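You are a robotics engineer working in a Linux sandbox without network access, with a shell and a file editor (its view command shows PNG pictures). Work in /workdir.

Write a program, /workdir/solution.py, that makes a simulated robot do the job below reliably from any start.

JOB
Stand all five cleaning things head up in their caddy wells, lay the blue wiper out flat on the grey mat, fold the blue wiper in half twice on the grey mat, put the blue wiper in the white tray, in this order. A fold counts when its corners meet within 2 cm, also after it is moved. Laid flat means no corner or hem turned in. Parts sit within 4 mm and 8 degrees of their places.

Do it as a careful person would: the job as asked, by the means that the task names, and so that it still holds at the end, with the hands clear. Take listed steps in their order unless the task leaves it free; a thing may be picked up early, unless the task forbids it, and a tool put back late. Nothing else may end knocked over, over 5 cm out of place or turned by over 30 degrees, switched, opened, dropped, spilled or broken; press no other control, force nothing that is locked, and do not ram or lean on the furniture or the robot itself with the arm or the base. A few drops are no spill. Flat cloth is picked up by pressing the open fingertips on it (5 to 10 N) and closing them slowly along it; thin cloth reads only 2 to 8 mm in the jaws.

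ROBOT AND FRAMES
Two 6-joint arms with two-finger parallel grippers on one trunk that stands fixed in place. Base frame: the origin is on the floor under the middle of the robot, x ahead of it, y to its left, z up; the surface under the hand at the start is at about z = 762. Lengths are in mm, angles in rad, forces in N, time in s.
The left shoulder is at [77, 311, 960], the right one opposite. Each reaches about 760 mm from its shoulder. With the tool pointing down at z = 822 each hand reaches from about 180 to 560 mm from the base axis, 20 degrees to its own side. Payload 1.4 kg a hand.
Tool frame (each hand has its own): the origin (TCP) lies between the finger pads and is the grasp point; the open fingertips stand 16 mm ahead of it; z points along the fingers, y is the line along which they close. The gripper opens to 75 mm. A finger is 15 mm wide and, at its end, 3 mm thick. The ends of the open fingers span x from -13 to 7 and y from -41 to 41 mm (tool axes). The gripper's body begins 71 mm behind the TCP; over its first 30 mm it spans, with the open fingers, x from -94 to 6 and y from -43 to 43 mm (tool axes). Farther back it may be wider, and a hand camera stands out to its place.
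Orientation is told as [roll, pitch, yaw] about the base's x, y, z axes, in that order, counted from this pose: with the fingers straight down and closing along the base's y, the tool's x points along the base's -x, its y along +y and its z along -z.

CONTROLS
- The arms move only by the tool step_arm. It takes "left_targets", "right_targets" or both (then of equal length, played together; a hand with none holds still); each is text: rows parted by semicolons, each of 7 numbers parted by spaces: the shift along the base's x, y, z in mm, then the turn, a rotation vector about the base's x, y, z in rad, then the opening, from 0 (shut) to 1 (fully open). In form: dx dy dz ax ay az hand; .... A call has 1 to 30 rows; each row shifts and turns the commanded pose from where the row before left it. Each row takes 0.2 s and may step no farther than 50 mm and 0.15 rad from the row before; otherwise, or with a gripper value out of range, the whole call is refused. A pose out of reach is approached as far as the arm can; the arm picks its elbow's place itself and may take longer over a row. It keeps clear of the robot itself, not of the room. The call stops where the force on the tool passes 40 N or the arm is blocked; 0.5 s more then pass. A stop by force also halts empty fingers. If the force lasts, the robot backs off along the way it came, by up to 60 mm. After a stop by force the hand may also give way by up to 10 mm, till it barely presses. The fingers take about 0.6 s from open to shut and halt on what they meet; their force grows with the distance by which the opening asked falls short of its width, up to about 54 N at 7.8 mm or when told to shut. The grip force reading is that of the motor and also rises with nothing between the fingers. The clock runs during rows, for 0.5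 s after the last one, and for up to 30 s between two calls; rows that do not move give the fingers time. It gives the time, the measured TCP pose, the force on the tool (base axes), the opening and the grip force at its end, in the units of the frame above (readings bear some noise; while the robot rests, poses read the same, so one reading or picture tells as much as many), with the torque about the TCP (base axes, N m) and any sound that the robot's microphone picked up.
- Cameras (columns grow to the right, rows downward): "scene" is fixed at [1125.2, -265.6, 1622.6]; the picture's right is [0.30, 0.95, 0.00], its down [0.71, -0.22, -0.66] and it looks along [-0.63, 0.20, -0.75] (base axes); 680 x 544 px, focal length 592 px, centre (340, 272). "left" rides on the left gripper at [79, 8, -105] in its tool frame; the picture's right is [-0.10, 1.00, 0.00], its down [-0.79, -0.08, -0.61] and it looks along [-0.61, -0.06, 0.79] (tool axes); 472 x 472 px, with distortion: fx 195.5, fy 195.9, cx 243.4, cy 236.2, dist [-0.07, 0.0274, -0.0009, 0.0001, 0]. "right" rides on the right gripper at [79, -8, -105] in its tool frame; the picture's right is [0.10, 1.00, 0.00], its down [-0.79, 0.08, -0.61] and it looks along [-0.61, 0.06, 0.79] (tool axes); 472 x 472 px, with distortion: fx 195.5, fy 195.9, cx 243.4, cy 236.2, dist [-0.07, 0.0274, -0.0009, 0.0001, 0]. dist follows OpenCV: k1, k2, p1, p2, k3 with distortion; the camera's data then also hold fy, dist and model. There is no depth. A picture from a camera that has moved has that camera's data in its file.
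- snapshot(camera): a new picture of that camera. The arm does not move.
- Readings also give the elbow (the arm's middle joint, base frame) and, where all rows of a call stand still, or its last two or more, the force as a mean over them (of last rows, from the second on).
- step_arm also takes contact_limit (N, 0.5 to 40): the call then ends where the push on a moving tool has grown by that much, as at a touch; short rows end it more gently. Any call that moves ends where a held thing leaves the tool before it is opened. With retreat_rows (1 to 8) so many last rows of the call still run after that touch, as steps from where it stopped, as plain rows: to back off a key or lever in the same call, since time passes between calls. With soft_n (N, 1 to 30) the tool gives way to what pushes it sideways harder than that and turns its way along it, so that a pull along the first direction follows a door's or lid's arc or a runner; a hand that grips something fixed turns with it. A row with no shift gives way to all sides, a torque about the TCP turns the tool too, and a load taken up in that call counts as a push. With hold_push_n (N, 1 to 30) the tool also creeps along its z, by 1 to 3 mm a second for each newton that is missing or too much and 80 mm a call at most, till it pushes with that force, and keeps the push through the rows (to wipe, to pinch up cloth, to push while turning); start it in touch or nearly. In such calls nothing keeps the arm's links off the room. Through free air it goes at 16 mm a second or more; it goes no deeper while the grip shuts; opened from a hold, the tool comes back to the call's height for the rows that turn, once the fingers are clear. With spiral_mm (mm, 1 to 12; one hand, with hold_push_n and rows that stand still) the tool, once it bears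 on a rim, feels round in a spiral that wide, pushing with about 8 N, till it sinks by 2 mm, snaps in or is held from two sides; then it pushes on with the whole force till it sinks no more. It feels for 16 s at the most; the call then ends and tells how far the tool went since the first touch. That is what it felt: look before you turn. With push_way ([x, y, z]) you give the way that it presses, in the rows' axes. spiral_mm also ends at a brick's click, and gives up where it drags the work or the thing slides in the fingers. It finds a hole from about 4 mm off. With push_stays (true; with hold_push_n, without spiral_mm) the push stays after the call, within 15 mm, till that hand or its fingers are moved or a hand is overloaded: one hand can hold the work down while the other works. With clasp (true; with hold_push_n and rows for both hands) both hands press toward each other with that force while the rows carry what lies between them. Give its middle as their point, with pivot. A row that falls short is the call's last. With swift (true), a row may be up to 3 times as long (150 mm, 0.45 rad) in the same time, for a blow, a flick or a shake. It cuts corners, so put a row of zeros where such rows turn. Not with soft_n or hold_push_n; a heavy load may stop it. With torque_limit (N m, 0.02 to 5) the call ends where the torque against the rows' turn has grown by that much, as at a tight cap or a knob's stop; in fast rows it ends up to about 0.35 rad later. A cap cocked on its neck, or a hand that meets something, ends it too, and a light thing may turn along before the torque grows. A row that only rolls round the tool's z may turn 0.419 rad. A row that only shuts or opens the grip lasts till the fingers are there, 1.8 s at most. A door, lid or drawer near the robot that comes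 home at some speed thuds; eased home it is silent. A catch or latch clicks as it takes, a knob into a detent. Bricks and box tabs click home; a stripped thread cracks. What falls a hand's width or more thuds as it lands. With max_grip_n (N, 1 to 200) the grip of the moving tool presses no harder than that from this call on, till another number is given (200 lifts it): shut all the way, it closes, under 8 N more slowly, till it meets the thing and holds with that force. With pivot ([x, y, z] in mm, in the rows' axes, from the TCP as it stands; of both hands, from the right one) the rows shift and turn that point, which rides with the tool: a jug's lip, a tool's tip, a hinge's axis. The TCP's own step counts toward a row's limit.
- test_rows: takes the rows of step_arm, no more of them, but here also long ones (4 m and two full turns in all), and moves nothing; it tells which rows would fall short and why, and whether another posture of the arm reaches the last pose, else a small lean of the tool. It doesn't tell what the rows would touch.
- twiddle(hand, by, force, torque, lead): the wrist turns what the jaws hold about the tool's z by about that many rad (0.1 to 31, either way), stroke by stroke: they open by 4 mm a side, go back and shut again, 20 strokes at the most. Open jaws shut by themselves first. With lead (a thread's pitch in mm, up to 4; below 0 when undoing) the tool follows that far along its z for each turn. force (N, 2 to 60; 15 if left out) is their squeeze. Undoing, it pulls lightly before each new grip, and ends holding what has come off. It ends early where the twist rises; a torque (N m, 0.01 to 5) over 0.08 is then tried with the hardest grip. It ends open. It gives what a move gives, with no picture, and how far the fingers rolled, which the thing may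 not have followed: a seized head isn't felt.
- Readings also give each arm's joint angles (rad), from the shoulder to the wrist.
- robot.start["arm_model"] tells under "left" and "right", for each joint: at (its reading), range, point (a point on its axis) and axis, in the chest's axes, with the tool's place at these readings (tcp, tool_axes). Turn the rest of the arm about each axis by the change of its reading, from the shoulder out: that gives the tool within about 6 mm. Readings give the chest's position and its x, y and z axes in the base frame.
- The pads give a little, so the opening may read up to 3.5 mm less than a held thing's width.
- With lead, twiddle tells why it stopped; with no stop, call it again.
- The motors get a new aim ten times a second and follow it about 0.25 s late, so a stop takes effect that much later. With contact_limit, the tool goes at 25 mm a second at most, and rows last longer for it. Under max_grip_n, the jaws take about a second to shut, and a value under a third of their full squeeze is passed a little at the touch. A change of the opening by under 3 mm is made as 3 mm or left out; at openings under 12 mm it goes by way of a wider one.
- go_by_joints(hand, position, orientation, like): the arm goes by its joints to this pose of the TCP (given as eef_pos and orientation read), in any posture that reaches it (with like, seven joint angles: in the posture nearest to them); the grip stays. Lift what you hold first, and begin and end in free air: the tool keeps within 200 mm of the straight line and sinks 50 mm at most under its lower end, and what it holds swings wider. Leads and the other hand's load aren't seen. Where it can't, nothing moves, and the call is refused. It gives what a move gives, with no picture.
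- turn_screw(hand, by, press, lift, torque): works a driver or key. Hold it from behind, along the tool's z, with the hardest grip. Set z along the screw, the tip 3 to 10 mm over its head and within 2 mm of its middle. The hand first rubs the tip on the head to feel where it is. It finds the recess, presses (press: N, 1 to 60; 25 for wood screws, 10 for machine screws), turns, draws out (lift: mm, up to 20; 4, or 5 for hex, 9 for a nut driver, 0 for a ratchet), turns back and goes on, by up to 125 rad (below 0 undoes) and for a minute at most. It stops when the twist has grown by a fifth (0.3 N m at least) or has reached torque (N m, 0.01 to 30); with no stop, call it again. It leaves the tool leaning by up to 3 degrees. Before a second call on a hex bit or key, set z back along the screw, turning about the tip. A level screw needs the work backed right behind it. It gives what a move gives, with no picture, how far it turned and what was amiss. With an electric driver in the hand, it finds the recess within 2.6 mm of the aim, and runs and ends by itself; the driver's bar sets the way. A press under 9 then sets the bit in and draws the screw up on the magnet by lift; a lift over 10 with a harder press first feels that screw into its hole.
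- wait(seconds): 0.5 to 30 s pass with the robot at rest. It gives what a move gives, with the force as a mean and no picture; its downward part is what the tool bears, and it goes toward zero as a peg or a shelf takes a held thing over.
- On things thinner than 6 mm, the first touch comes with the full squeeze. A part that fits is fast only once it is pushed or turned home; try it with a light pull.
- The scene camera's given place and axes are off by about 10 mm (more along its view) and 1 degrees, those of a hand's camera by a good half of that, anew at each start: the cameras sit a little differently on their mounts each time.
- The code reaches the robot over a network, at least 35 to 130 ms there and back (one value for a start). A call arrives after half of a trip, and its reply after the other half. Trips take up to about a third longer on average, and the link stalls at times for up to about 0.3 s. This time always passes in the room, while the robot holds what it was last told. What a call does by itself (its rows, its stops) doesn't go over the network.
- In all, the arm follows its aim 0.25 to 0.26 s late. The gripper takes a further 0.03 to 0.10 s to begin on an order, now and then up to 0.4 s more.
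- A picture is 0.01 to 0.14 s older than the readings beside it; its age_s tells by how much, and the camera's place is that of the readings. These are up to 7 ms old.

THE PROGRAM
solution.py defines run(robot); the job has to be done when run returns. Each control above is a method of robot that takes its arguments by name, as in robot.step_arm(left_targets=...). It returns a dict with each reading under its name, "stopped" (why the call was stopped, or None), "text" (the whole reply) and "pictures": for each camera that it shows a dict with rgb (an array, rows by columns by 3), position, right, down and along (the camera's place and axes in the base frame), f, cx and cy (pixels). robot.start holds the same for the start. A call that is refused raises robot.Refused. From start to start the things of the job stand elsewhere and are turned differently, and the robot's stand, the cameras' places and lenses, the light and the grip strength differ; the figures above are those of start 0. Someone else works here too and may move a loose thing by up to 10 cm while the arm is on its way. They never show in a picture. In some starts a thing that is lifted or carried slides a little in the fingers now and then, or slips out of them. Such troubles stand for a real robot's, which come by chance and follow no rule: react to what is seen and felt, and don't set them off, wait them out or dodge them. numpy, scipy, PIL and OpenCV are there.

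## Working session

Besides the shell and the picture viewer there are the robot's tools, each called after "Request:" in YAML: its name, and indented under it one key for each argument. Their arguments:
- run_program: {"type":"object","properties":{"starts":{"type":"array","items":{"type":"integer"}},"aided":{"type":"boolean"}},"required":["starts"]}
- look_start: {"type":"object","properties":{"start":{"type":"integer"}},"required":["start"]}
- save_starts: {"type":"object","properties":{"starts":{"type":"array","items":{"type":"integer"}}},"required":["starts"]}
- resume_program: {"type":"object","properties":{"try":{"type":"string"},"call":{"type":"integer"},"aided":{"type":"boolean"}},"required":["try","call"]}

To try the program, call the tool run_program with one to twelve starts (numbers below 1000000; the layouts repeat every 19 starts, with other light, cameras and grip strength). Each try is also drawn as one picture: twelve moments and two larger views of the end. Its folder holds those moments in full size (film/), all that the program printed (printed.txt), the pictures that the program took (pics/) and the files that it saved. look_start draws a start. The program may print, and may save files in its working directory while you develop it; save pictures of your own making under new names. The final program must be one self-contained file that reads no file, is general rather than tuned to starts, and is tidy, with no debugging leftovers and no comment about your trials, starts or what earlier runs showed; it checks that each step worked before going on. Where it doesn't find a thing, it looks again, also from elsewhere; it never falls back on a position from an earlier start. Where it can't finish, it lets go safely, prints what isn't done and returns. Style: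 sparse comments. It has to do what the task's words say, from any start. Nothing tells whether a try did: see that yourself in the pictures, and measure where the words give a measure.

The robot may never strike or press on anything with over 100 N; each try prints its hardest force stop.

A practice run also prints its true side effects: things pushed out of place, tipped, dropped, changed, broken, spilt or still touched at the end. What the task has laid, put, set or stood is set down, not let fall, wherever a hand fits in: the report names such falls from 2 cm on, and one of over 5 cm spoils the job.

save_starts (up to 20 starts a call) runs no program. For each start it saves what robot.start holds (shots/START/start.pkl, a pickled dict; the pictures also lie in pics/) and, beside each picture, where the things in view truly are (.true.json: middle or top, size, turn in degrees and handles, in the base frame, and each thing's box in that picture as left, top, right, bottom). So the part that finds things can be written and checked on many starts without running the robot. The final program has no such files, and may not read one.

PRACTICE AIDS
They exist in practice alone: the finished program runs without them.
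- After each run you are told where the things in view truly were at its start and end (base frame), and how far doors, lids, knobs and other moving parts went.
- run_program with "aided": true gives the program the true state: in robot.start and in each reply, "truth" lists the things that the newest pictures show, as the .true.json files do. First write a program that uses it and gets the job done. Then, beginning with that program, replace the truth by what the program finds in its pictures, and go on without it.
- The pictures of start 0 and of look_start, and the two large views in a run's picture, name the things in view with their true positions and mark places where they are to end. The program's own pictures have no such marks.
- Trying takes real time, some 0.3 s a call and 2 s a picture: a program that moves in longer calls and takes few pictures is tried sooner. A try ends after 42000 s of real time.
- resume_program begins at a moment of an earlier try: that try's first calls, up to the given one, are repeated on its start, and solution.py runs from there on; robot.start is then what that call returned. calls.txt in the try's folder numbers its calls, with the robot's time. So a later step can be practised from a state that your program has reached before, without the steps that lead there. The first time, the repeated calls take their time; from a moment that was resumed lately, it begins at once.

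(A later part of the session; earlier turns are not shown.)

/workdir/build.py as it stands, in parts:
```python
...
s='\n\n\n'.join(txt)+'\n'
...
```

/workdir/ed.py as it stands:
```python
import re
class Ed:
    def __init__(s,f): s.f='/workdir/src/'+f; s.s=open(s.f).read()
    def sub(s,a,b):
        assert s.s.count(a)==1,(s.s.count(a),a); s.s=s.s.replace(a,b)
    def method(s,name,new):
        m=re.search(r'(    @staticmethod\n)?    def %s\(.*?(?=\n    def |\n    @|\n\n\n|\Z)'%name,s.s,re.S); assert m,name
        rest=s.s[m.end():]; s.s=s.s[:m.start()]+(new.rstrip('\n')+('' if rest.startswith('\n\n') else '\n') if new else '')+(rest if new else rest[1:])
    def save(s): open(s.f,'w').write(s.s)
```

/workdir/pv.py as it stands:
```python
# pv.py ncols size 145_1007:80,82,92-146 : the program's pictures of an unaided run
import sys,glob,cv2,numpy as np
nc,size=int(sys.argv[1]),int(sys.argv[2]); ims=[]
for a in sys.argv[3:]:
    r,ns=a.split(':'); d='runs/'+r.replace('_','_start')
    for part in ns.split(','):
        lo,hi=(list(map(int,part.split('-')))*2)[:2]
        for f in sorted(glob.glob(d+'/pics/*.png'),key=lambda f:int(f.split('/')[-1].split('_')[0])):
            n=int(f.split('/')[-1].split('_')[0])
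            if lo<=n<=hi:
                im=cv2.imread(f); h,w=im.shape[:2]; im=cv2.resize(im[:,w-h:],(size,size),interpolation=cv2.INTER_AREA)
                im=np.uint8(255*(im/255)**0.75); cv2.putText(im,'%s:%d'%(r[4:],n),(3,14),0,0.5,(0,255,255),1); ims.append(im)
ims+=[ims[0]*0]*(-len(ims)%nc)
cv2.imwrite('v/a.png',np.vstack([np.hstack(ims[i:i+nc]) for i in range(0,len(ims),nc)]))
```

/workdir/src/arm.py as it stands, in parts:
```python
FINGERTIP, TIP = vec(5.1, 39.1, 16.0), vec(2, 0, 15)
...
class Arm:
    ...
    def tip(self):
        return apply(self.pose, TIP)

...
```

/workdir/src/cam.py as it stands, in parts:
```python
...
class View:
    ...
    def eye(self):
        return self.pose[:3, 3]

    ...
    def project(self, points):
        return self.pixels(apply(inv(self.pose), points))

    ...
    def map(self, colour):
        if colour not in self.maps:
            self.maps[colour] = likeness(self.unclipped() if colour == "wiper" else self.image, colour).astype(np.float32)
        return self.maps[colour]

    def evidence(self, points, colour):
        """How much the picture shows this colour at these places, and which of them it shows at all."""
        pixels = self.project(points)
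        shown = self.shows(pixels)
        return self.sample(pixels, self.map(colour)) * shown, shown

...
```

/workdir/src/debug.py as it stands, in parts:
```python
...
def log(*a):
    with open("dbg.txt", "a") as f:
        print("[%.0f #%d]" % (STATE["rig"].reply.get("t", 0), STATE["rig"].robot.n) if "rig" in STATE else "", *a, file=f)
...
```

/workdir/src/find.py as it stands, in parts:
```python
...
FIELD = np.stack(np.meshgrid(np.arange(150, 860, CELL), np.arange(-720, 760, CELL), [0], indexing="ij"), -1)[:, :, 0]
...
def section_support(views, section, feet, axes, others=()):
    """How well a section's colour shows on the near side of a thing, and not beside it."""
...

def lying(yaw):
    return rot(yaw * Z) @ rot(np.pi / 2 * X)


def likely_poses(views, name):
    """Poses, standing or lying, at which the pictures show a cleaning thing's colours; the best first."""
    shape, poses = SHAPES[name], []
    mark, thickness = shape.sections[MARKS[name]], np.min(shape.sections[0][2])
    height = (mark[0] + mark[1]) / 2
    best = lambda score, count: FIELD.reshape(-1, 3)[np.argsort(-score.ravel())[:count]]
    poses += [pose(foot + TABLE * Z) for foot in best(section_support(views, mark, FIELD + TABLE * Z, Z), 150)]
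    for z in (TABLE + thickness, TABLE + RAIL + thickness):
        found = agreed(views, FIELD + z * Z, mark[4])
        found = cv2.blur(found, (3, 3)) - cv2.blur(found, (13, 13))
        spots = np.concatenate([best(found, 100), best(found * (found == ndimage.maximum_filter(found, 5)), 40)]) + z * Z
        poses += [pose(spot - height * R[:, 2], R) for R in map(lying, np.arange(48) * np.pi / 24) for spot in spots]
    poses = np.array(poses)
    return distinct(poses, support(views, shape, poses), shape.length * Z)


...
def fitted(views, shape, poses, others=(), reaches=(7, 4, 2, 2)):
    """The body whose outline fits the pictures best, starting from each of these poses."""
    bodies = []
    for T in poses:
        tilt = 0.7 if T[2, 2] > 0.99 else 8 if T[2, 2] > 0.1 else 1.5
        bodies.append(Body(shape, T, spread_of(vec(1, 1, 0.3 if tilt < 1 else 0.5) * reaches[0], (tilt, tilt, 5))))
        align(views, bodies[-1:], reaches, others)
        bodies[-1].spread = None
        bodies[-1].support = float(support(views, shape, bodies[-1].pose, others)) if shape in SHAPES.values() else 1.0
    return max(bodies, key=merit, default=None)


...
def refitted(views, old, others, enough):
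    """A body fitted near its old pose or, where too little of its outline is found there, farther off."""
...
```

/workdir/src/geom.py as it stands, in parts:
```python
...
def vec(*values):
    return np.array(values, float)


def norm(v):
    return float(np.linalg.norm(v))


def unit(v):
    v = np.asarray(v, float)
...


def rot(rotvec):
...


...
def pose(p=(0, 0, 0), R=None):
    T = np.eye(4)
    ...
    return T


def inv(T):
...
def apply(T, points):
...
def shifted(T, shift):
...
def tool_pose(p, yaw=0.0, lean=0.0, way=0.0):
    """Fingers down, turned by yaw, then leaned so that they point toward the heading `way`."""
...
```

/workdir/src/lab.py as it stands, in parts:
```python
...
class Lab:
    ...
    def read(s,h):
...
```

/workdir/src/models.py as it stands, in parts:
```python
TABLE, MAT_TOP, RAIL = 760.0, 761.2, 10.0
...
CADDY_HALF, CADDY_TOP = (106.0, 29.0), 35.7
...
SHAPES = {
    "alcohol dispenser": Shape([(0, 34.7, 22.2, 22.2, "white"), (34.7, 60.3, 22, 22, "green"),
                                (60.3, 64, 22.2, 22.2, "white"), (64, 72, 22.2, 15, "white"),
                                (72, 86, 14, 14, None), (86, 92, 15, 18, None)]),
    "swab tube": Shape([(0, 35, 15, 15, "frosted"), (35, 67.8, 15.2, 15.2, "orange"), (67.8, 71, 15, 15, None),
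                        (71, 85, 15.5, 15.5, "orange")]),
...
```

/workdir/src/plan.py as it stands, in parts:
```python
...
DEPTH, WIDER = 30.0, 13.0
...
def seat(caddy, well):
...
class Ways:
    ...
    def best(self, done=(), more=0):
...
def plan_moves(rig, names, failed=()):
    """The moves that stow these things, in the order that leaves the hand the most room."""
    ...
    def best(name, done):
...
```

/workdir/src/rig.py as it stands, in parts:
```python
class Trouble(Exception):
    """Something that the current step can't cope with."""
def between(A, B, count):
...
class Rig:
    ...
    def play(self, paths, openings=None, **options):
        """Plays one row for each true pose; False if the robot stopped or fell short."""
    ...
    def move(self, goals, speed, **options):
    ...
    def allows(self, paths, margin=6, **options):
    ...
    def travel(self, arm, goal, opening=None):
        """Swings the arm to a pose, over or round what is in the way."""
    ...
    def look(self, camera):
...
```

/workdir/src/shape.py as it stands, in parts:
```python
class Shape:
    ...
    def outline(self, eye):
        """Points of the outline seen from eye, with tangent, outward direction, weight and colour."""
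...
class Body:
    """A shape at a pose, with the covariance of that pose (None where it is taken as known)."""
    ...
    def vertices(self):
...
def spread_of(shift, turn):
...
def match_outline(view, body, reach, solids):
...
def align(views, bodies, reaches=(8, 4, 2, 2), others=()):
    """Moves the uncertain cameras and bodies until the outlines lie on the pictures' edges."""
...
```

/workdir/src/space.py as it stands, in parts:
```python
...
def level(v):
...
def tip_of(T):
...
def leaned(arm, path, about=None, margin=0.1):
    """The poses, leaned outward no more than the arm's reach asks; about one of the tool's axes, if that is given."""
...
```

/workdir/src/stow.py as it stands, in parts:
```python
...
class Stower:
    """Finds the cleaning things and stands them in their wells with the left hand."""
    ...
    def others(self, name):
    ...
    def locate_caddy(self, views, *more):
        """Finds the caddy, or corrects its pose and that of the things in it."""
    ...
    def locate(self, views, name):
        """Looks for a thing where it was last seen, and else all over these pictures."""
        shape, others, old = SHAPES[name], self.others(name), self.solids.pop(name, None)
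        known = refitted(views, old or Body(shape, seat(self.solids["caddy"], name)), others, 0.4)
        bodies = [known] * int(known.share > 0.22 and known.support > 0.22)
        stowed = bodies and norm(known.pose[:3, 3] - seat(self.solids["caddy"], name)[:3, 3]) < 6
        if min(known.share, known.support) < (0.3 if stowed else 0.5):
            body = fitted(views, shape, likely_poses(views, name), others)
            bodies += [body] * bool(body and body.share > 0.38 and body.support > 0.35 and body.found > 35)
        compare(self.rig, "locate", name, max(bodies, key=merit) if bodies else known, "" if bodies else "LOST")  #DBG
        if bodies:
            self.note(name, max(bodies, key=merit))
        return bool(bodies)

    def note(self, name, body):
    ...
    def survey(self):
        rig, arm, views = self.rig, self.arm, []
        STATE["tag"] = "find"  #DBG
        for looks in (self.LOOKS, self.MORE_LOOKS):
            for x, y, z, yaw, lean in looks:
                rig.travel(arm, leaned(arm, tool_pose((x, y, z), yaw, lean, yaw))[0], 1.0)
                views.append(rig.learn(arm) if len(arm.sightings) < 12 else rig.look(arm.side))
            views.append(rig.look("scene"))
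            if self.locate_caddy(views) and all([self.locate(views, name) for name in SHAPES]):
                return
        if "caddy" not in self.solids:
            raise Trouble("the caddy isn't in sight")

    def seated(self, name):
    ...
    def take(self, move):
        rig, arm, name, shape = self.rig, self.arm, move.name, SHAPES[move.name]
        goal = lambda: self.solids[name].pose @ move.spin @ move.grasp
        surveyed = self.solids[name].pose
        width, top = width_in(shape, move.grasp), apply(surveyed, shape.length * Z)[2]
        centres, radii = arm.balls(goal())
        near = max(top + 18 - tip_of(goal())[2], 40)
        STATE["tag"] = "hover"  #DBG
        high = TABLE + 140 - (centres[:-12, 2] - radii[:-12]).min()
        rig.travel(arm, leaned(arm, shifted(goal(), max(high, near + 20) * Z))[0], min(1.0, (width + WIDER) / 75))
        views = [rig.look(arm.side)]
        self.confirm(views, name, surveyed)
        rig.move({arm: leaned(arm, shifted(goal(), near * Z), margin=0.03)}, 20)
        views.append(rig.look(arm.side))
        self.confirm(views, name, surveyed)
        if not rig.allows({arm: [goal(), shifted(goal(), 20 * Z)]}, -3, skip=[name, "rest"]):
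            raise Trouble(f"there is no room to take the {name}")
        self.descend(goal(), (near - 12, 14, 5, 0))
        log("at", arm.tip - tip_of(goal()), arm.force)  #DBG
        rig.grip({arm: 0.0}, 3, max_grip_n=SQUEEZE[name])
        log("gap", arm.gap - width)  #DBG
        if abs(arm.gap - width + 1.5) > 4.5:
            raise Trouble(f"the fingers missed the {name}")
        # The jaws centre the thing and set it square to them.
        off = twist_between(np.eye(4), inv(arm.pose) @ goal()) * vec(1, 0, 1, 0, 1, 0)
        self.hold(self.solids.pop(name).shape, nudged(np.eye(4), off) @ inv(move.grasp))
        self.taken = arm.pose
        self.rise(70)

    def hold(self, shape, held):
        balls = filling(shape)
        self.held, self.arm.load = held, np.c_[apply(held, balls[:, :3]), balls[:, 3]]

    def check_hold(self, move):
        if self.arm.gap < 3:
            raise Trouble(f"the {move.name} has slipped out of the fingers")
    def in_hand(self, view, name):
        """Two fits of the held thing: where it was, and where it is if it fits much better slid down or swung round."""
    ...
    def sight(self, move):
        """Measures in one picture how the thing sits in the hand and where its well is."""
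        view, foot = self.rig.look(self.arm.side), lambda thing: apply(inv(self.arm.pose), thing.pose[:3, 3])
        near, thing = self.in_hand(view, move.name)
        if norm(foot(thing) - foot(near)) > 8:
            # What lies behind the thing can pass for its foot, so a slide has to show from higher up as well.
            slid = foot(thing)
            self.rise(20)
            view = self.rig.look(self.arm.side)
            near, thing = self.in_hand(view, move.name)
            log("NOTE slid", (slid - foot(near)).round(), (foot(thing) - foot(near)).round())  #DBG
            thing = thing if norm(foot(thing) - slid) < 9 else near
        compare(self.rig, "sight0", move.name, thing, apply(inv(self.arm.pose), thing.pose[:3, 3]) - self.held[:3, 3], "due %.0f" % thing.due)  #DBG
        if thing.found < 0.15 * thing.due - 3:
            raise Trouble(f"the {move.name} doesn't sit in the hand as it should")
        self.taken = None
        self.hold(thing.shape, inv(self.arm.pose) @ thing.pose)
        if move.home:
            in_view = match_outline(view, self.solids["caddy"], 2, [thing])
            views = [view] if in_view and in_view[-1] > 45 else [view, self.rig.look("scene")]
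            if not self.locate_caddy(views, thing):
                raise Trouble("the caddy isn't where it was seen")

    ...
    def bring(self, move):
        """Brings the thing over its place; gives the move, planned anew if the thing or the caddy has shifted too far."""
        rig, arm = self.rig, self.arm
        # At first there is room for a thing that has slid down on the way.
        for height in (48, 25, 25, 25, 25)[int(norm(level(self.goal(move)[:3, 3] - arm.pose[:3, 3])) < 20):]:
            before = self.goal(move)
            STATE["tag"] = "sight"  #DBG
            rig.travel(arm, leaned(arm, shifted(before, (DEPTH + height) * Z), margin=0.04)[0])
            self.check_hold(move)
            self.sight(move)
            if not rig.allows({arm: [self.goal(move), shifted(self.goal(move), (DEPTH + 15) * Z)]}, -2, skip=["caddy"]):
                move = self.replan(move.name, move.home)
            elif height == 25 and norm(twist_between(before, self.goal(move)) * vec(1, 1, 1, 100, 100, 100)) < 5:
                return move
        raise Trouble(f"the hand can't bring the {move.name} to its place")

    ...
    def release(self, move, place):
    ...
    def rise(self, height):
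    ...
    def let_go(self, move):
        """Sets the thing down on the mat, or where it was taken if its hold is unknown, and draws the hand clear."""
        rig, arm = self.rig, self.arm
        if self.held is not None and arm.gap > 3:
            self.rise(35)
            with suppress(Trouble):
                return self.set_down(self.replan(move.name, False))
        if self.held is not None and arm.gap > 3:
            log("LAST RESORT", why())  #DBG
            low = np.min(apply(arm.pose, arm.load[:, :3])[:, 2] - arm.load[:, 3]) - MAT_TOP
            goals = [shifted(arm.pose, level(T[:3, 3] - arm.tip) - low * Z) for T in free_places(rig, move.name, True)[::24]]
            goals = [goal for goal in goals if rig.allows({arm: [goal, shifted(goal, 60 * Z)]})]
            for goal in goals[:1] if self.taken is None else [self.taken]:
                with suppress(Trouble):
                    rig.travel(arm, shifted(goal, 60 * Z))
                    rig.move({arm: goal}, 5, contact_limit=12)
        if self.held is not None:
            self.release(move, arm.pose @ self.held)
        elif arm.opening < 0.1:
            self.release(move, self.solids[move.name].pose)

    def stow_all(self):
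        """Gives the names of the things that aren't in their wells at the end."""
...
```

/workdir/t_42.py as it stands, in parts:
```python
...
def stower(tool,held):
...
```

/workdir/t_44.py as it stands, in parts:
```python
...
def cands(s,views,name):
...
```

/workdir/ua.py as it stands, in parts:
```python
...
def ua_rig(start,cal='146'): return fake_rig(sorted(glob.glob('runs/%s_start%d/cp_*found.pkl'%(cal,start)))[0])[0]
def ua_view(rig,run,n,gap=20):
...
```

```bash
cd /workdir && cat > e_150.py <<'EOF'
from ed import Ed
e=Ed('stow.py')
e.method('in_hand','''    def in_hand(self, views, name):
        """Two fits of the held thing: where it was, and where it is if it fits much better slid along or swung round."""
        arm, shape, height = self.arm, SHAPES[name], apply(inv(self.held), TIP)[2]
        half, colour = shape.sections[0][2::2]

        def fit(slide, shift, turn, reaches):
            T, lever = arm.pose @ self.held @ pose(-slide * Z), np.kron(np.eye(2), arm.pose[:3, :3])
            lever[:3, 3:] = np.cross(arm.pose[:3, :3].T, T[:3, 3] - arm.tip).T
            body = Body(shape, T, lever @ spread_of((shift, 0.7, shift), (0.7, turn, 0.7)) @ lever.T)
            align(views, [body], reaches, self.others(name))
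            front = np.outer(range(3, 31, 2), Z) + np.min(half) * unit(level(apply(inv(body.pose), views[0].eye)))
            body.support = np.mean([found + ~shown for found, shown in (view.evidence(apply(body.pose, front), colour) for view in views)])
            return body

        near, score = fit(0, 1.2, 1.5, (5, 3, 2, 2)), lambda body: (body.found - 0.3 * body.due) / len(views) + 60 * body.support
        if near.share * near.support > 0.85:
            return near, near
        slides = [slide for slide in range(-72, 73, 9) if not slide or 5 < height + slide < shape.length]
        far = max((fit(slide, 5, 12, (24, 16, 10, 6, 3, 2)[first:]) for slide in slides for first in (0, 3)), key=score)
        return near, far if score(far) > score(near) + 11 else near

    def sidestep(self, height):
        start = self.arm.pose
        for side in (25, -25):
            aside = shifted(start, side * level(start[:3, 1]))
            path = leaned(self.arm, [aside, shifted(start, height * Z), shifted(aside, height * Z)], margin=0.03)
            if self.rig.allows({self.arm: path}, 4):
                return self.rig.move({self.arm: path[1:]}, 12)
        self.rise(height + 45)
''')
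e.sub('''        view, foot = self.rig.look(self.arm.side), lambda thing: apply(inv(self.arm.pose), thing.pose[:3, 3])
        near, thing = self.in_hand(view, move.name)
        if norm(foot(thing) - foot(near)) > 8:
            # What lies behind the thing can pass for its foot, so a slide has to show from higher up as well.
            slid = foot(thing)
            self.rise(20)
            view = self.rig.look(self.arm.side)
            near, thing = self.in_hand(view, move.name)
            log("NOTE slid", (slid - foot(near)).round(), (foot(thing) - foot(near)).round())  #DBG
            thing = thing if norm(foot(thing) - slid) < 9 else near
''','''        view = self.rig.look(self.arm.side)
        near, thing = self.in_hand([view], move.name)
        if norm(slid := (thing.pose - near.pose)[:3, 3]) > 8:
            # What lies behind the thing can pass for its foot, so a slide has to show against another background as well.
            self.sidestep(15 + max(-slid[2], 0))
            first, view = view, self.rig.look(self.arm.side)
            first.pose = view.pose
            near, thing = self.in_hand([first, view], move.name)
            log("NOTE slid", slid.round(), (thing.pose - near.pose)[:3, 3].round())  #DBG
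''')
e.sub('"""Measures in one picture how','"""Measures how')
e.sub('''                rig.travel(arm, leaned(arm, tool_pose((x, y, z), yaw, lean, yaw))[0], 1.0)
''','''                with suppress(Trouble):
                    rig.travel(arm, leaned(arm, tool_pose((x, y, z), yaw, lean, yaw))[0], 1.0)
''')
e.sub('''            self.check_hold(move)
            if short() < min(''','''            self.check_hold(move)
            if move.home and short() < -6.5:
                raise Trouble(f"the {move.name} didn't meet the bottom of its well")
            if short() < min(''')
e.sub('''        if self.held is not None:
            self.release(move, arm.pose @ self.held)
''','''        if self.held is not None:
            lost = arm.gap <= 3
            self.release(move, arm.pose @ self.held)
            if lost:
                del self.solids[move.name]
''')
e.sub('''        self.taken = arm.pose
        self.rise(70)
''','''        self.taken = arm.pose
        # Near the bench's edge the thing is carried inward at once.
        inward = [shifted(arm.pose, 25 * Z), shifted(arm.pose, vec(np.clip(330 - arm.tip[0], 0, 60), 0, 70))]
        path = leaned(arm, [*between(arm.pose, inward[0], 2), *between(*inward, 4)], margin=0.03)
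        if rig.allows({arm: path[2:]}, 8):
            rig.play({arm: path})
        else:
            self.rise(70)
''')
e.save()
EOF
PYTHONPATH=. python3 e_150.py; grep -n "def leaned" -A28 src/*.py | cut -c1-190; grep -n "def evidence" -A12 src/cam.py; grep -n "class View" -A32 src/cam.py
```

```text
src/space.py:46:def leaned(arm, path, about=None, margin=0.1):
src/space.py-47-    """The poses, leaned outward no more than the arm's reach asks; about one of the tool's axes, if that is given."""
src/space.py-48-    path = np.reshape(path, (-1, 4, 4))
src/space.py-49-    tips = tip_of(path)
src/space.py-50-    axes = np.cross(unit(level(tips - arm.chain.base)), Z) if about is None else -path[:, :3, :3] @ about
src/space.py-51-
src/space.py-52-    def by(leans):
src/space.py-53-        turned = Rotation.from_rotvec((axes * leans[..., None]).reshape(-1, 3)).as_matrix()
src/space.py-54-        return at_tip(tips, turned.reshape(leans.shape + (3, 3)) @ path[:, :3, :3])
src/space.py-55-
src/space.py-56-    leans = np.arange(0, 1.5, 0.05)
src/space.py-57-    margins = arm.chain.margin(arm.joints_for(by(np.tile(leans[:, None], len(path)))))
src/space.py-58-    least = leans[(np.minimum(margins, margin) - leans[:, None] * 1e-3).argmax(0)]
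src/space.py-59-    if len(path) > 2:
src/space.py-60-        least[:-1] = ndimage.uniform_filter1d(ndimage.maximum_filter1d(least, 3), 3)[:-1]
src/space.py-61-    return by(least)
96:    def evidence(self, points, colour):
97-        """How much the picture shows this colour at these places, and which of them it shows at all."""
98-        pixels = self.project(points)
99-        shown = self.shows(pixels)
100-        return self.sample(pixels, self.map(colour)) * shown, shown
101-
102-    def cover(self, corners):
103-        """Marks what a convex solid with these corners hides."""
104-        local = apply(inv(self.pose), corners)
105-        pairs = np.triu_indices(len(local), 1)
106-        local = np.concatenate([local[pairs[0]] * f + local[pairs[1]] * (1 - f) for f in np.linspace(0, 1, 5)])
107-        local = local[local[:, 2] > 0.3 * np.linalg.norm(local, axis=1)]
108-        if len(local) > 2:
30:class View:
31-    """A colour-balanced picture with its lens and the camera's pose."""
32-
33-    def __init__(self, picture, gain=(1.06, 1.0, 1.0)):
34-        self.raw = np.asarray(picture["rgb"])
35-        self.height, self.width = self.raw.shape[:2]
36-        axes = np.array([picture[k] for k in ("right", "down", "along")], float).T
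37-        self.told = pose(picture["position"], Rotation.from_matrix(axes).as_matrix())
38-        self.pose, self.spread = self.told, None
39-        self.focal = vec(picture["f"], picture.get("fy", picture["f"]))
40-        self.centre = vec(picture["cx"], picture["cy"]) - 0.5
41-        self.dist = np.array(picture.get("dist", [0] * 5), float)
42-        self.image = cv2.GaussianBlur(self.raw.astype(np.float32), (0, 0), 0.6) * np.float32(gain)
43-        self.covered = np.zeros((self.height, self.width), np.float32)
44-        self.maps = {}
45-
46-    @property
47-    def eye(self):
48-        return self.pose[:3, 3]
49-
50-    def distort(self, x, y):
51-        k1, k2, p1, p2, k3 = self.dist
52-        r2 = np.minimum(x * x + y * y, 5.0)
53-        gain = 1 + r2 * (k1 + r2 * (k2 + r2 * k3))
54-        return (x * gain + 2 * p1 * x * y + p2 * (r2 + 2 * x * x),
55-                y * gain + p1 * (r2 + 2 * y * y) + 2 * p2 * x * y)
56-
57-    def pixels(self, local):
58-        depth = np.maximum(local[..., 2], 0.01)
59-        bent = self.distort(local[..., 0] / depth, local[..., 1] / depth)
60-        return np.stack(bent, -1) * self.focal + self.centre
61-
62-    def project(self, points):
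```

```bash
cd /workdir && cat cn.py; ls runs/145_start1006/pics | grep png | awk -F_ '($1>=186 && $1<=215)||($1>=280)' | tr '\n' ' '; echo; grep -n snapshot runs/145_start1006/calls.txt | tail -40 | cut -c1-60 | tr '\n' ';'
```

```text
# cn.py 145_1007 130 ... : the call number of a picture
import sys,glob
d='runs/'+sys.argv[1].replace('_','_start')
pics=sorted({int(f.split('/')[-1].split('_')[0]) for f in glob.glob(d+'/pics/*.png')})[1:]
snaps=[l.split() for l in open(d+'/calls.txt') if 'snapshot' in l]
m=dict(zip(pics,snaps)); print(len(pics),len(snaps),[(p,m[int(p)][0],m[int(p)][1]) for p in sys.argv[2:]])
192_left.png 194_left.png 196_left.png 198_left.png 199_scene.png 201_left.png 203_left.png 205_left.png 207_left.png 208_scene.png 210_left.png 212_left.png 285_left.png 287_left.png 289_left.png 291_left.png 292_scene.png 294_left.png 296_left.png 298_left.png 300_left.png 301_scene.png 303_left.png 305_left.png 307_left.png 309_left.png 310_scene.png 
144:144 244.8 s snapshot;152:152 255.4 s snapshot;154:154 256.3 s snapshot;165:165 271.5 s snapshot;167:167 273.9 s snapshot;169:169 276.3 s snapshot;171:171 278.6 s snapshot;172:172 278.7 s snapshot;174:174 282.0 s snapshot;176:176 284.3 s snapshot;178:178 286.4 s snapshot;180:180 288.6 s snapshot;181:181 288.7 s snapshot;183:183 296.1 s snapshot;185:185 297.8 s snapshot;193:193 311.8 s snapshot;195:195 312.7 s snapshot;206:206 335.1 s snapshot;208:208 336.2 s snapshot;216:216 351.1 s snapshot;218:218 353.0 s snapshot;229:229 373.8 s snapshot;231:231 374.9 s snapshot;239:239 386.0 s snapshot;241:241 386.9 s snapshot;252:252 405.7 s snapshot;254:254 408.2 s snapshot;256:256 410.5 s snapshot;258:258 412.8 s snapshot;259:259 412.8 s snapshot;261:261 421.0 s snapshot;263:263 423.2 s snapshot;265:265 425.5 s snapshot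;267:267 427.8 s snapshot;268:268 427.8 s snapshot;270:270 435.1 s snapshot;272:272 437.4 s snapshot;274:274 439.7 s snapshot;276:276 442.1 s snapshot;277:277 442.1 s snapshot;
```

```bash
cd /workdir && python3 pv.py 4 400 145_1006:192,194,196,198,285,287,289,291
```

```text
(no output)
```

View /workdir/v/a.png

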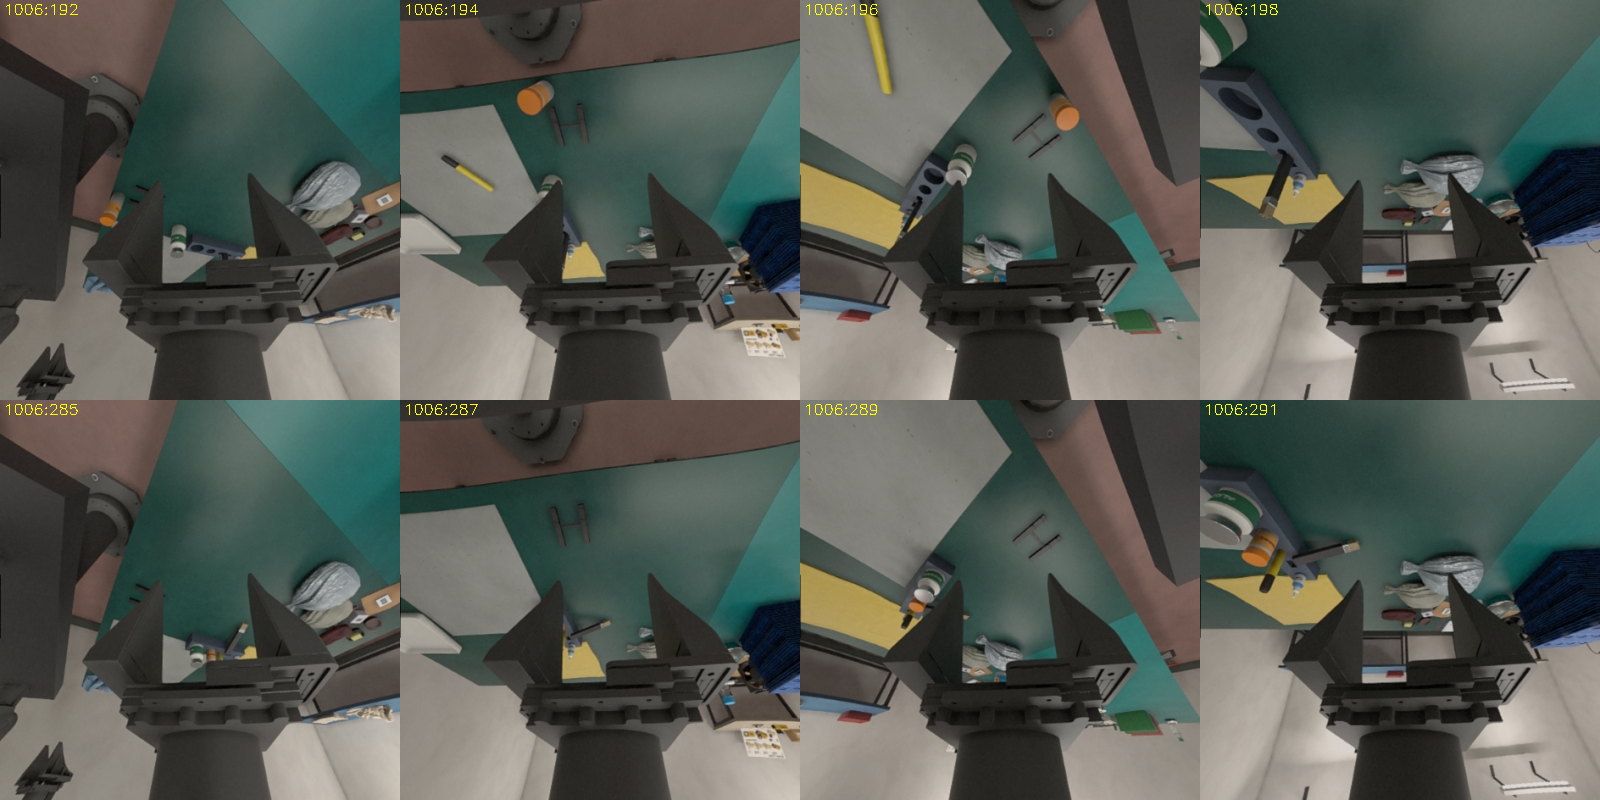

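```bash
cd /workdir && cat > e_151.py <<'EOF'
from ed import Ed
e=Ed('find.py')
e.sub('''def lying(yaw):
    return rot(yaw * Z) @ rot(np.pi / 2 * X)
''','''def lying(yaw, pitch=0.0):
    return rot(yaw * Z) @ rot((np.pi / 2 - pitch) * X)
''')
e.sub('''def likely_poses(views, name):
    """Poses, standing or lying, at which the pictures show a cleaning thing's colours; the best first."""''','''def likely_poses(views, name, propped=False):
    """Poses at which the pictures show a cleaning thing's colours: standing or lying, or else propped on something."""''')
e.sub('''    poses += [pose(foot + TABLE * Z) for foot in best(section_support(views, mark, FIELD + TABLE * Z, Z), 150)]
    for z in (TABLE + thickness, TABLE + RAIL + thickness):
''','''    floor = (TABLE + CADDY_TOP * propped) * Z
    poses += [pose(foot + floor) for foot in best(section_support(views, mark, FIELD + floor, Z), 150)]
    slopes = [(pitch, (height - shape.length * (pitch < 0)) * np.sin(pitch)) for pitch in (-0.5, -0.3, -0.15, 0.15, 0.3, 0.5)]
    for pitch, lift in [(0, CADDY_TOP), *slopes] if propped else [(0, 0), (0, RAIL)]:
        z = TABLE + thickness + lift
''')
e.sub('''for R in map(lying, np.arange(48) * np.pi / 24) for spot in spots]''','''for R in (lying(k * np.pi / 24, pitch) for k in range(48)) for spot in spots]''')
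e.sub('8 if T[2, 2] > 0.1 else','8 if abs(T[2, 2]) > 0.1 else')
e.save()
e=Ed('stow.py')
e.sub('''        known = refitted(views, old or Body(shape, seat(self.solids["caddy"], name)), others, 0.4)
        bodies = [known] * int(known.share > 0.22 and known.support > 0.22)
        stowed = bodies and norm(known.pose[:3, 3] - seat(self.solids["caddy"], name)[:3, 3]) < 6
        if min(known.share, known.support) < (0.3 if stowed else 0.5):
            body = fitted(views, shape, likely_poses(views, name), others)
            bodies += [body] * bool(body and body.share > 0.38 and body.support > 0.35 and body.found > 35)
''','''        home = seat(self.solids["caddy"], name)
        known = refitted(views, old or Body(shape, home), others, 0.4)
        bodies = [known] * int(known.share > 0.22 and known.support > 0.22)
        enough = 0.3 if bodies and norm((known.pose - home)[:3, 3]) < 6 else 0.5
        for propped in (False, True):
            if all(min(body.share, body.support) < enough for body in bodies):
                wedged = [shifted(home, part * DEPTH * Z) for part in (0.5, 1)] * propped
                body = fitted(views, shape, likely_poses(views, name, propped) + wedged, others)
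                log("search", name, propped, body and "%.2f %.2f %.0f" % (body.share, body.support, body.found), body and body.pose[:3, 3].round(), body and body.pose[2, 2])  #DBG
                bodies += [body] * bool(body and body.share > 0.38 and body.support > 0.35 and body.found > 35)
''')
e.save()
EOF
PYTHONPATH=. python3 e_151.py; cat m.sh s.sh; ./m.sh; cat > t_46.py <<'EOF'
exec(open('ua.py').read())
import time
compare=lambda *a,**k:None
log=lambda *a:print('  ',*a)
for pics in ((192,194,196,198,199),(192,194,196,198,199,201,203,205,207,208),(285,287,289,291,292),(285,287,289,291,292,294,296,298,300,301)):
    rig=ua_rig(1006); s=Stower(rig); views=[ua_view(rig,'145_1006',n,75) for n in pics]
    print(s.locate_caddy(views))
    for name in SHAPES:
        t=time.time(); ok=s.locate(views,name); b=s.solids.get(name)
        print(name,ok,b and (b.pose[:3,3].round(),b.pose[:3,2].round(2),round(b.share,2),round(b.support,2)),s.seated(name),'%.1fs'%(time.time()-t))
EOF
python3 t_46.py
```

```text
#!/bin/bash
# m.sh [final | checkpoints...] builds the real program (dev build unless final)
python3 /workdir/build.py /workdir/src/main.py "$@"
#!/bin/bash
# s.sh [checkpoints] : dev build that does the things only
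sed 's/^    del undone\[0\]/    return/' /workdir/src/main.py > /workdir/src/exp_s.py; python3 /workdir/build.py /workdir/src/exp_s.py "$@"
True
alcohol dispenser True (array([460., 154., 758.]), array([-0.,  0.,  1.]), np.float64(0.7), 0.66) False 0.2s
swab tube True (array([263., 200., 758.]), array([-0.01,  0.  ,  1.  ]), np.float64(0.59), 0.68) False 0.2s
   search flux pen False 0.84 0.86 150 [463. -15. 766.] 0.005118747703879647
flux pen True (array([463., -15., 766.]), array([-0.87, -0.5 ,  0.01]), np.float64(0.84), 0.86) False 1.6s
   search board brush False 0.37 0.60 28 [928. 459. 776.] 0.005637666057717743
   search board brush True 0.56 0.77 88 [642. 150. 796.] 0.9999999866550142
board brush True (array([642., 150., 796.]), array([-0.,  0.,  1.]), np.float64(0.56), 0.77) False 2.6s
   search gel bottle False 0.14 0.28 7 [697. 126. 770.] -0.002700157048850232
   search gel bottle True 0.12 0.42 14 [681. 113. 771.] 0.48941067441237307
gel bottle False None False 3.8s
True
alcohol dispenser True (array([460., 155., 759.]), array([-0.,  0.,  1.]), np.float64(0.58), 0.75) False 0.3s
swab tube True (array([263., 200., 758.]), array([-0.01,  0.  ,  1.  ]), np.float64(0.52), 0.78) False 0.2s
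   search flux pen False 0.80 0.89 244 [462. -10. 773.] -0.024597343774289175
flux pen True (array([462., -10., 773.]), array([-0.86, -0.52, -0.02]), np.float64(0.8), 0.89) False 3.0s
   search board brush False 0.38 0.70 60 [823. 698. 773.] 0.014524661808936913
   search board brush True 0.50 0.79 201 [642. 151. 795.] 0.9999852816903005
board brush True (array([642., 151., 795.]), array([-0., -0.,  1.]), np.float64(0.5), 0.79) False 4.9s
   search gel bottle False 0.28 0.50 23 [849. 669. 783.] 0.0021842900230050633
   search gel bottle True 0.26 0.46 28 [812. 618. 805.] -0.007273670861723182
gel bottle False None False 6.3s
True
   search alcohol dispenser False 0.26 0.43 28 [539.  90. 782.] 0.0005995833987447333
   search alcohol dispenser True 0.24 0.51 28 [536.  92. 797.] -0.20817517627050972
alcohol dispenser False None False 3.7s
   search swab tube False 0.45 0.57 70 [594. 138. 763.] 0.9999997498443058
   search swab tube True 0.26 0.54 44 [592. 139. 779.] 0.999968442685215
swab tube True (array([594., 138., 763.]), array([-0., -0.,  1.]), np.float64(0.45), 0.57) True 2.8s
   search flux pen False 0.41 0.72 46 [630. 143. 759.] 0.9999946968505061
   search flux pen True 0.34 0.65 44 [630. 143. 781.] 0.9999741177568916
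flux pen True (array([630., 143., 759.]), array([-0.,  0.,  1.]), np.float64(0.41), 0.72) False 3.8s
   search board brush False 0.60 0.82 92 [629. 158. 774.] -0.0032476982615999247
board brush True (array([629., 158., 774.]), array([ 0.,  1., -0.]), np.float64(0.6), 0.82) False 1.0s
   search gel bottle False 0.15 0.33 8 [701. 141. 780.] -0.0018430617035248167
   search gel bottle True 0.28 0.34 28 [696.  95. 771.] 0.4917186383922527
gel bottle False None False 3.2s
True
   search alcohol dispenser False 0.24 0.39 53 [538.  91. 781.] 0.008422656973378247
   search alcohol dispenser True 0.22 0.51 63 [540. 135. 779.] 0.9999395412145449
alcohol dispenser False None False 6.4s
   search swab tube False 0.53 0.60 165 [591. 138. 765.] 0.9999922201657417
swab tube True (array([591., 138., 765.]), array([-0.,  0.,  1.]), np.float64(0.53), 0.6) True 2.3s
   search flux pen False 0.38 0.71 86 [630. 142. 759.] 0.9999972015325918
   search flux pen True 0.32 0.66 84 [630. 142. 780.] 0.9999666128063618
flux pen True (array([630., 142., 759.]), array([-0.,  0.,  1.]), np.float64(0.38), 0.71) False 7.6s
   search board brush False 0.59 0.84 183 [629. 158. 774.] -0.0020879006778907155
board brush True (array([629., 158., 774.]), array([ 0.,  1., -0.]), np.float64(0.59), 0.84) False 1.8s
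   search gel bottle False 0.33 0.42 13 [844. 680. 772.] 0.002130289286173952
   search gel bottle True 0.34 0.52 13 [825. 654. 785.] -0.12697023946897462
gel bottle False None False 5.9s
```

```bash
cd /workdir && cat > e_152.py <<'EOF'
from ed import Ed
e=Ed('stow.py')
e.sub('''                wedged = [shifted(home, part * DEPTH * Z) for part in (0.5, 1)] * propped
                body = fitted(views, shape, likely_poses(views, name, propped) + wedged, others)
''','''                in_well = [shifted(home, part * DEPTH * Z) for part in (0.5, 1)] if propped else [home]
                body = fitted(views, shape, likely_poses(views, name, propped) + in_well, others)
''')
e.save()
EOF
PYTHONPATH=. python3 e_152.py; ./m.sh; cat > t_47.py <<'EOF'
exec(open('ua.py').read())
import time
compare=lambda *a,**k:None
log=lambda *a:print('  ',*a)
rig=ua_rig(1006); s=Stower(rig); views=[ua_view(rig,'145_1006',n,75) for n in (285,287,289,291,292)]
s.locate_caddy(views)
for name in SHAPES:
    ok=s.locate(views,name); b=s.solids.get(name); print(name,ok,s.seated(name))
name='board brush'
for T in likely_poses(views,name,True):
    b=fitted(views,SHAPES[name],[T],s.others(name)); print(b.pose[:3,3].round(),b.pose[:3,2].round(2),'%.2f %.2f %.0f'%(b.share,b.support,b.found))
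print(plan_moves(rig,[name])[0].cost)
s.note(name,fitted(views,SHAPES[name],likely_poses(views,name,True),s.others(name))); print(list(s.solids), s.solids['rest'].pose[:3,3])
m=plan_moves(rig,[name])[0]; print(m.cost,m.home,tip_of(m.grasp))
EOF
python3 t_47.py; cat runs/145_start1006/printed.txt | cut -c1-200 | head
```

```text
   search alcohol dispenser False 0.53 0.69 101 [540. 134. 765.] 0.999989303575411
alcohol dispenser True True
   search swab tube False 0.58 0.68 83 [592. 139. 765.] 0.9999789341668774
swab tube True True
   search flux pen False 0.42 0.75 49 [630. 143. 766.] 0.9999848477354358
   search flux pen True 0.34 0.65 44 [630. 143. 781.] 0.9999741177568916
flux pen True True
   search board brush False 0.60 0.82 92 [629. 158. 774.] -0.0032476982615999247
board brush True False
   search gel bottle False 0.40 0.71 47 [700. 147. 767.] 0.9999811620436642
   search gel bottle True 0.28 0.34 28 [696.  95. 771.] 0.4917186383922527
gel bottle True True
[641. 164. 805.] [-0.11  0.94 -0.31] 0.64 0.88 134
[640. 160. 787.] [-0.1   0.99 -0.11] 0.47 0.88 80
[652. 177. 829.] [-0.24  0.79 -0.57] 0.37 0.53 80
[593. 170. 804.] [ 0.33  0.9  -0.29] 0.22 0.62 46
[684. 395. 796.] [ 0. -0.  1.] 0.09 0.69 10
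inf
['tray', 'caddy', 'rest', 'alcohol dispenser', 'swab tube', 'flux pen', 'board brush', 'gel bottle'] [327.68 229.55 760.  ]
inf True [-0.   -3.26 48.  ]
Stopped: not in the caddy: board brush.
Not done: standing the cleaning things in their wells; laying the blue wiper out flat; the first fold; the second fold; putting the blue wiper in the tray.
```

```bash
cd /workdir && cat > e_153.py <<'EOF'
from ed import Ed
e=Ed('stow.py')
e.sub('''        enough = 0.3 if bodies and norm((known.pose - home)[:3, 3]) < 6 else 0.5
        for propped in (False, True):
            if all(min(body.share, body.support) < enough for body in bodies):
''','''
        def certain(body):
            if norm((body.pose - home)[:3, 3]) < 6:
                return min(body.share, body.support) > 0.3
            return min(body.share, body.support) > 0.5 and self.solids["caddy"].gap(body.vertices()).min() > 0

        for propped in (False, True):
            if not any(map(certain, bodies)):
''')
e.save()
EOF
PYTHONPATH=. python3 e_153.py; ./m.sh; python3 t_47.py | head -12; cat > t_48.py <<'EOF'
exec(open('t_42.py').read())
# the unaided failures
rig=ua_rig(1007)
for run,pics,name,gap in (('145_1007',(128,130),'flux pen',14),('145_1006',(150,152,154),'board brush',19)):
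  rig=ua_rig(int(run[4:]))
  for n in pics:
    v=ua_view(rig,run,n,gap)
    # believed hold: thing upright, gripped h above its foot
    for h in (56,66,76):
        ax=unit(Z-v.tool[:3,1]*v.tool[2,1]); x=v.tool[:3,1]
        T=pose(tip_of(v.tool)-h*ax-2*unit(level(v.tool[:3,2])),np.c_[x,np.cross(ax,x),ax])
        s=stower(v.tool,inv(v.tool)@T); t=time.time(); near,b=s.in_hand([v],name)
        print(run,n,h,'->h %.0f'%apply(inv(b.pose),tip_of(v.tool))[2],'%.2f %.2f %.0f'%(b.share,b.support,b.found),'%.1fs'%(time.time()-t))
EOF
python3 t_48.py
```

```text
   search alcohol dispenser False 0.53 0.69 101 [540. 134. 765.] 0.999989303575411
alcohol dispenser True True
   search swab tube False 0.58 0.68 83 [592. 139. 765.] 0.9999789341668774
swab tube True True
   search flux pen False 0.42 0.75 49 [630. 143. 766.] 0.9999848477354358
flux pen True True
   search board brush False 0.60 0.82 92 [629. 158. 774.] -0.0032476982615999247
   search board brush True 0.64 0.88 132 [641. 164. 805.] -0.31189232501724024
board brush True False
   search gel bottle False 0.40 0.71 47 [700. 147. 767.] 0.9999811620436642
gel bottle True True
[641. 164. 805.] [-0.11  0.94 -0.31] 0.64 0.88 134
145_1007 128 56 ->h 24 0.71 0.91 22 0.3s
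145_1007 128 66 ->h 23 0.84 0.92 22 0.3s
145_1007 128 76 ->h 23 0.83 0.92 22 0.2s
145_1007 130 56 ->h 24 0.72 0.88 22 0.3s
145_1007 130 66 ->h 23 0.83 0.89 22 0.3s
145_1007 130 76 ->h 23 0.84 0.89 22 0.3s
145_1006 150 56 ->h 18 0.44 1.00 13 0.3s
145_1006 150 66 ->h 18 0.44 1.00 13 0.3s
145_1006 150 76 ->h 23 0.54 1.00 15 0.3s
145_1006 152 56 ->h 19 0.44 1.00 13 0.3s
145_1006 152 66 ->h 21 0.49 1.00 14 0.3s
145_1006 152 76 ->h 22 0.58 1.00 16 0.2s
145_1006 154 56 ->h 23 0.35 1.00 12 0.3s
145_1006 154 66 ->h 22 0.38 1.00 12 0.3s
145_1006 154 76 ->h 23 0.35 1.00 12 0.3s
```

```bash
cd /workdir && cat > t_49.py <<'EOF'
exec(open('t_44.py').read().split('t0=time')[0])
rig=ua_rig(1006); name='board brush'; ims=[]
for n in (150,152,154):
    v=ua_view(rig,'145_1006',n,19); h=56
    ax=unit(Z-v.tool[:3,1]*v.tool[2,1]); x=v.tool[:3,1]
    T=pose(tip_of(v.tool)-h*ax-2*unit(level(v.tool[:3,2])),np.c_[x,np.cross(ax,x),ax])
    s=stower(v.tool,inv(v.tool)@T); cs=np.array(cands(s,[v],name))
    im=cv2.resize(cv2.convertScaleAbs(v.raw[...,::-1],alpha=2),None,fx=4,fy=4,interpolation=cv2.INTER_CUBIC)
    for k in range(0,100,10): p=(v.project(apply(T,(h-k)*Z))*4+2).astype(int); cv2.circle(im,tuple(map(int,p)),2,(0,0,255),-1)
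    c=(v.project(apply(T,30*Z))*4).astype(int); ims.append(im[c[1]-250:c[1]+250,c[0]-200:c[0]+200])
    if n==150:
        print('lean',np.arccos(-v.tool[2,2]))
        for r in cs: print(r[:2],'found %.0f due %.0f fill %.2f h %.0f score %.0f'%(*r[2:5],(tip_of(v.tool)-r[5:8])@r[8:11],r[2]-.3*r[3]+60*r[4]))
cv2.imwrite('v/a.png',np.hstack(ims))
EOF
python3 t_49.py 0
```

```text
lean 0.8939036778106909
[ 0. -1.] found 1 due 70 fill 1.00 h 57 score 41
[-45.   0.] found 1 due 16 fill 1.00 h 13 score 57
[-45.   3.] found 1 due 16 fill 1.00 h 13 score 57
[-36.   0.] found 13 due 29 fill 1.00 h 18 score 64
[-36.   3.] found 13 due 29 fill 1.00 h 18 score 64
[-27.   0.] found 10 due 26 fill 1.00 h 19 score 62
[-27.   3.] found 0 due 39 fill 1.00 h 29 score 48
[-18.   0.] found 7 due 59 fill 1.00 h 45 score 49
[-18.   3.] found 1 due 48 fill 1.00 h 39 score 47
[-9.  0.] found 7 due 61 fill 1.00 h 50 score 49
[-9.  3.] found 1 due 56 fill 1.00 h 47 score 45
[0. 0.] found 6 due 73 fill 1.00 h 57 score 44
[0. 3.] found 6 due 74 fill 1.00 h 57 score 44
[9. 0.] found 6 due 72 fill 1.00 h 63 score 44
[9. 3.] found 7 due 78 fill 1.00 h 64 score 44
[18.  0.] found 5 due 78 fill 1.00 h 73 score 42
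[18.  3.] found 7 due 85 fill 1.00 h 75 score 41
[27.  0.] found 9 due 85 fill 1.00 h 83 score 43
[27.  3.] found 3 due 87 fill 0.86 h 83 score 28
[36.  0.] found 12 due 109 fill 0.81 h 94 score 28
[36.  3.] found 3 due 101 fill 0.86 h 92 score 24
[45.  0.] found 19 due 115 fill 0.72 h 101 score 28
[45.  3.] found 4 due 111 fill 0.85 h 101 score 22
[54.  0.] found 14 due 110 fill 0.83 h 110 score 31
[54.  3.] found 11 due 110 fill 0.89 h 110 score 31
[63.  0.] found 16 due 107 fill 0.76 h 119 score 30
[63.  3.] found 2 due 109 fill 0.86 h 119 score 21
[72.  0.] found 13 due 136 fill 0.97 h 130 score 31
[72.  3.] found 3 due 124 fill 0.88 h 128 score 18
```

View /workdir/v/a.png

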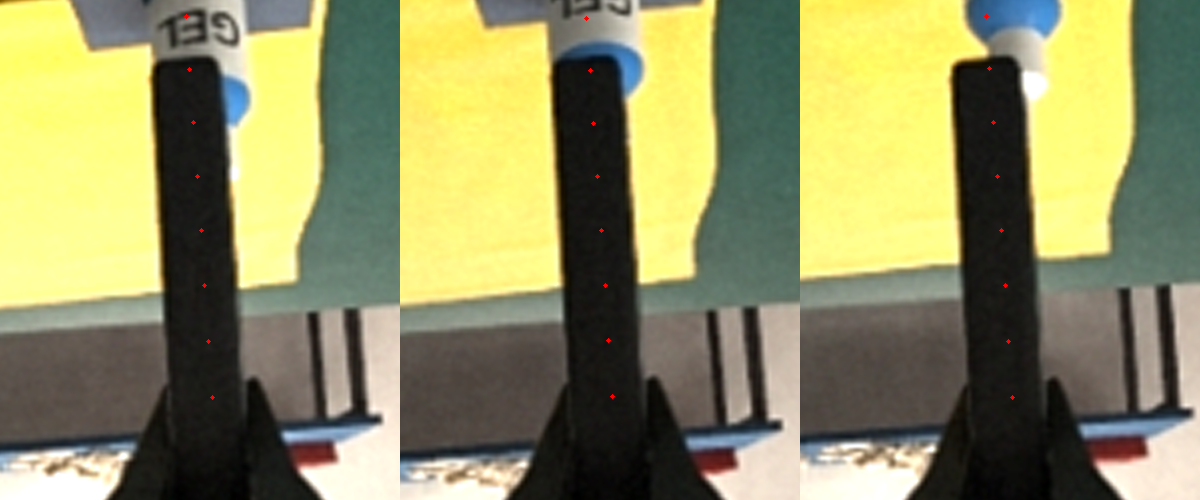

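```bash
cd /workdir && sed -i 's/np.c_\[x,np.cross(ax,x),ax\])/np.c_[np.cross(x,ax),x,ax])/' t_48.py t_49.py && python3 t_48.py | tail -9; python3 t_49.py 0 | awk 'NR<3||NR%2'; python3 pv.py 5 320 145_1006:138,140,142,144,150,152,154,156,158,160 
```

```text
145_1006 150 56 ->h 25 0.39 1.00 29 0.3s
145_1006 150 66 ->h 25 0.40 1.00 30 0.3s
145_1006 150 76 ->h 23 0.46 1.00 32 0.3s
145_1006 152 56 ->h 22 0.41 1.00 29 0.3s
145_1006 152 66 ->h 22 0.43 1.00 31 0.3s
145_1006 152 76 ->h 26 0.46 1.00 34 0.3s
145_1006 154 56 ->h 26 0.46 1.00 34 0.3s
145_1006 154 66 ->h 23 0.51 1.00 36 0.3s
145_1006 154 76 ->h 23 0.51 1.00 36 0.3s
lean 0.8939036778106909
[ 0. -1.] found 28 due 116 fill 1.00 h 56 score 53
[-45.   0.] found 21 due 60 fill 0.99 h 12 score 62
[-36.   0.] found 28 due 87 fill 1.00 h 22 score 62
[-27.   0.] found 29 due 74 fill 1.00 h 25 score 66
[-18.   0.] found 23 due 95 fill 1.00 h 39 score 54
[-9.  0.] found 34 due 108 fill 1.00 h 53 score 62
[0. 0.] found 33 due 104 fill 1.00 h 53 score 62
[9. 0.] found 23 due 107 fill 1.00 h 65 score 50
[18.  0.] found 27 due 105 fill 1.00 h 74 score 55
[27.  0.] found 27 due 104 fill 1.00 h 84 score 56
[36.  0.] found 40 due 122 fill 0.87 h 92 score 56
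[45.  0.] found 36 due 120 fill 0.85 h 100 score 51
[54.  0.] found 28 due 116 fill 0.85 h 108 score 44
[63.  0.] found 30 due 134 fill 0.84 h 120 score 39
[72.  0.] found 35 due 135 fill 0.87 h 127 score 47
```

```bash
cd /workdir && cat > t_49.py <<'EOF'
exec(open('t_42.py').read())
rig=ua_rig(1006); name='board brush'; ims=[]
for n in (150,154):
  for k in (0,1):
    v=ua_view(rig,'145_1006',n,(19,9)[k]); h=62
    ax=unit(Z-v.tool[:3,1]*v.tool[2,1]); x=v.tool[:3,1]
    T=pose(tip_of(v.tool)-h*ax-2*unit(level(v.tool[:3,2])),np.c_[np.cross(x,ax),x,ax] if k else np.c_[x,np.cross(ax,x),ax])
    im=cv2.resize(cv2.convertScaleAbs(v.raw[...,::-1],alpha=2),None,fx=3,fy=3,interpolation=cv2.INTER_CUBIC)
    b=Body(SHAPES[name],T)
    for p in v.project(apply(T,b.shape.outline(apply(inv(T),v.eye))[0])): cv2.circle(im,tuple(map(int,p*3+1)),1,(0,0,255),-1)
    m=match_outline(v,b,10,[b])
    for p in m[1]: cv2.circle(im,tuple(map(int,p*3+1)),2,(0,255,0),-1)
    c=(v.project(apply(T,30*Z))*3).astype(int); ims.append(im[c[1]-400:c[1]+300,c[0]-180:c[0]+180])
cv2.imwrite('v/a.png',np.hstack(ims)); print(rig.gains['left'])
EOF
python3 t_49.py; python3 cn.py 145_1006 142 144 150 152 154; sed -n 108,128p runs/145_start1006/calls.txt | cut -c1-150
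```

```text
[1.   1.   1.07]
108 184.1 s snapshot
109 186.3 s step_arm
110 186.4 s snapshot
111 188.7 s step_arm
112 188.7 s snapshot
113 191.2 s step_arm
114 191.3 s snapshot
115 191.4 s snapshot
116 200.0 s step_arm
117 200.0 s snapshot
118 201.2 s step_arm
119 201.2 s snapshot
120 202.4 s step_arm
121 205.8 s step_arm
122 207.0 s step_arm
123 207.7 s step_arm
124 209.2 s step_arm
125 211.0 s step_arm
126 213.4 s step_arm
127 213.5 s snapshot
128 215.5 s step_armTraceback (most recent call last):
  File "/workdir/cn.py", line 6, in <module>
    m=dict(zip(pics,snaps)); print(len(pics),len(snaps),[(p,m[int(p)][0],m[int(p)][1]) for p in sys.argv[2:]])
                                                            ~^^^^^^^^
KeyError: 142
```

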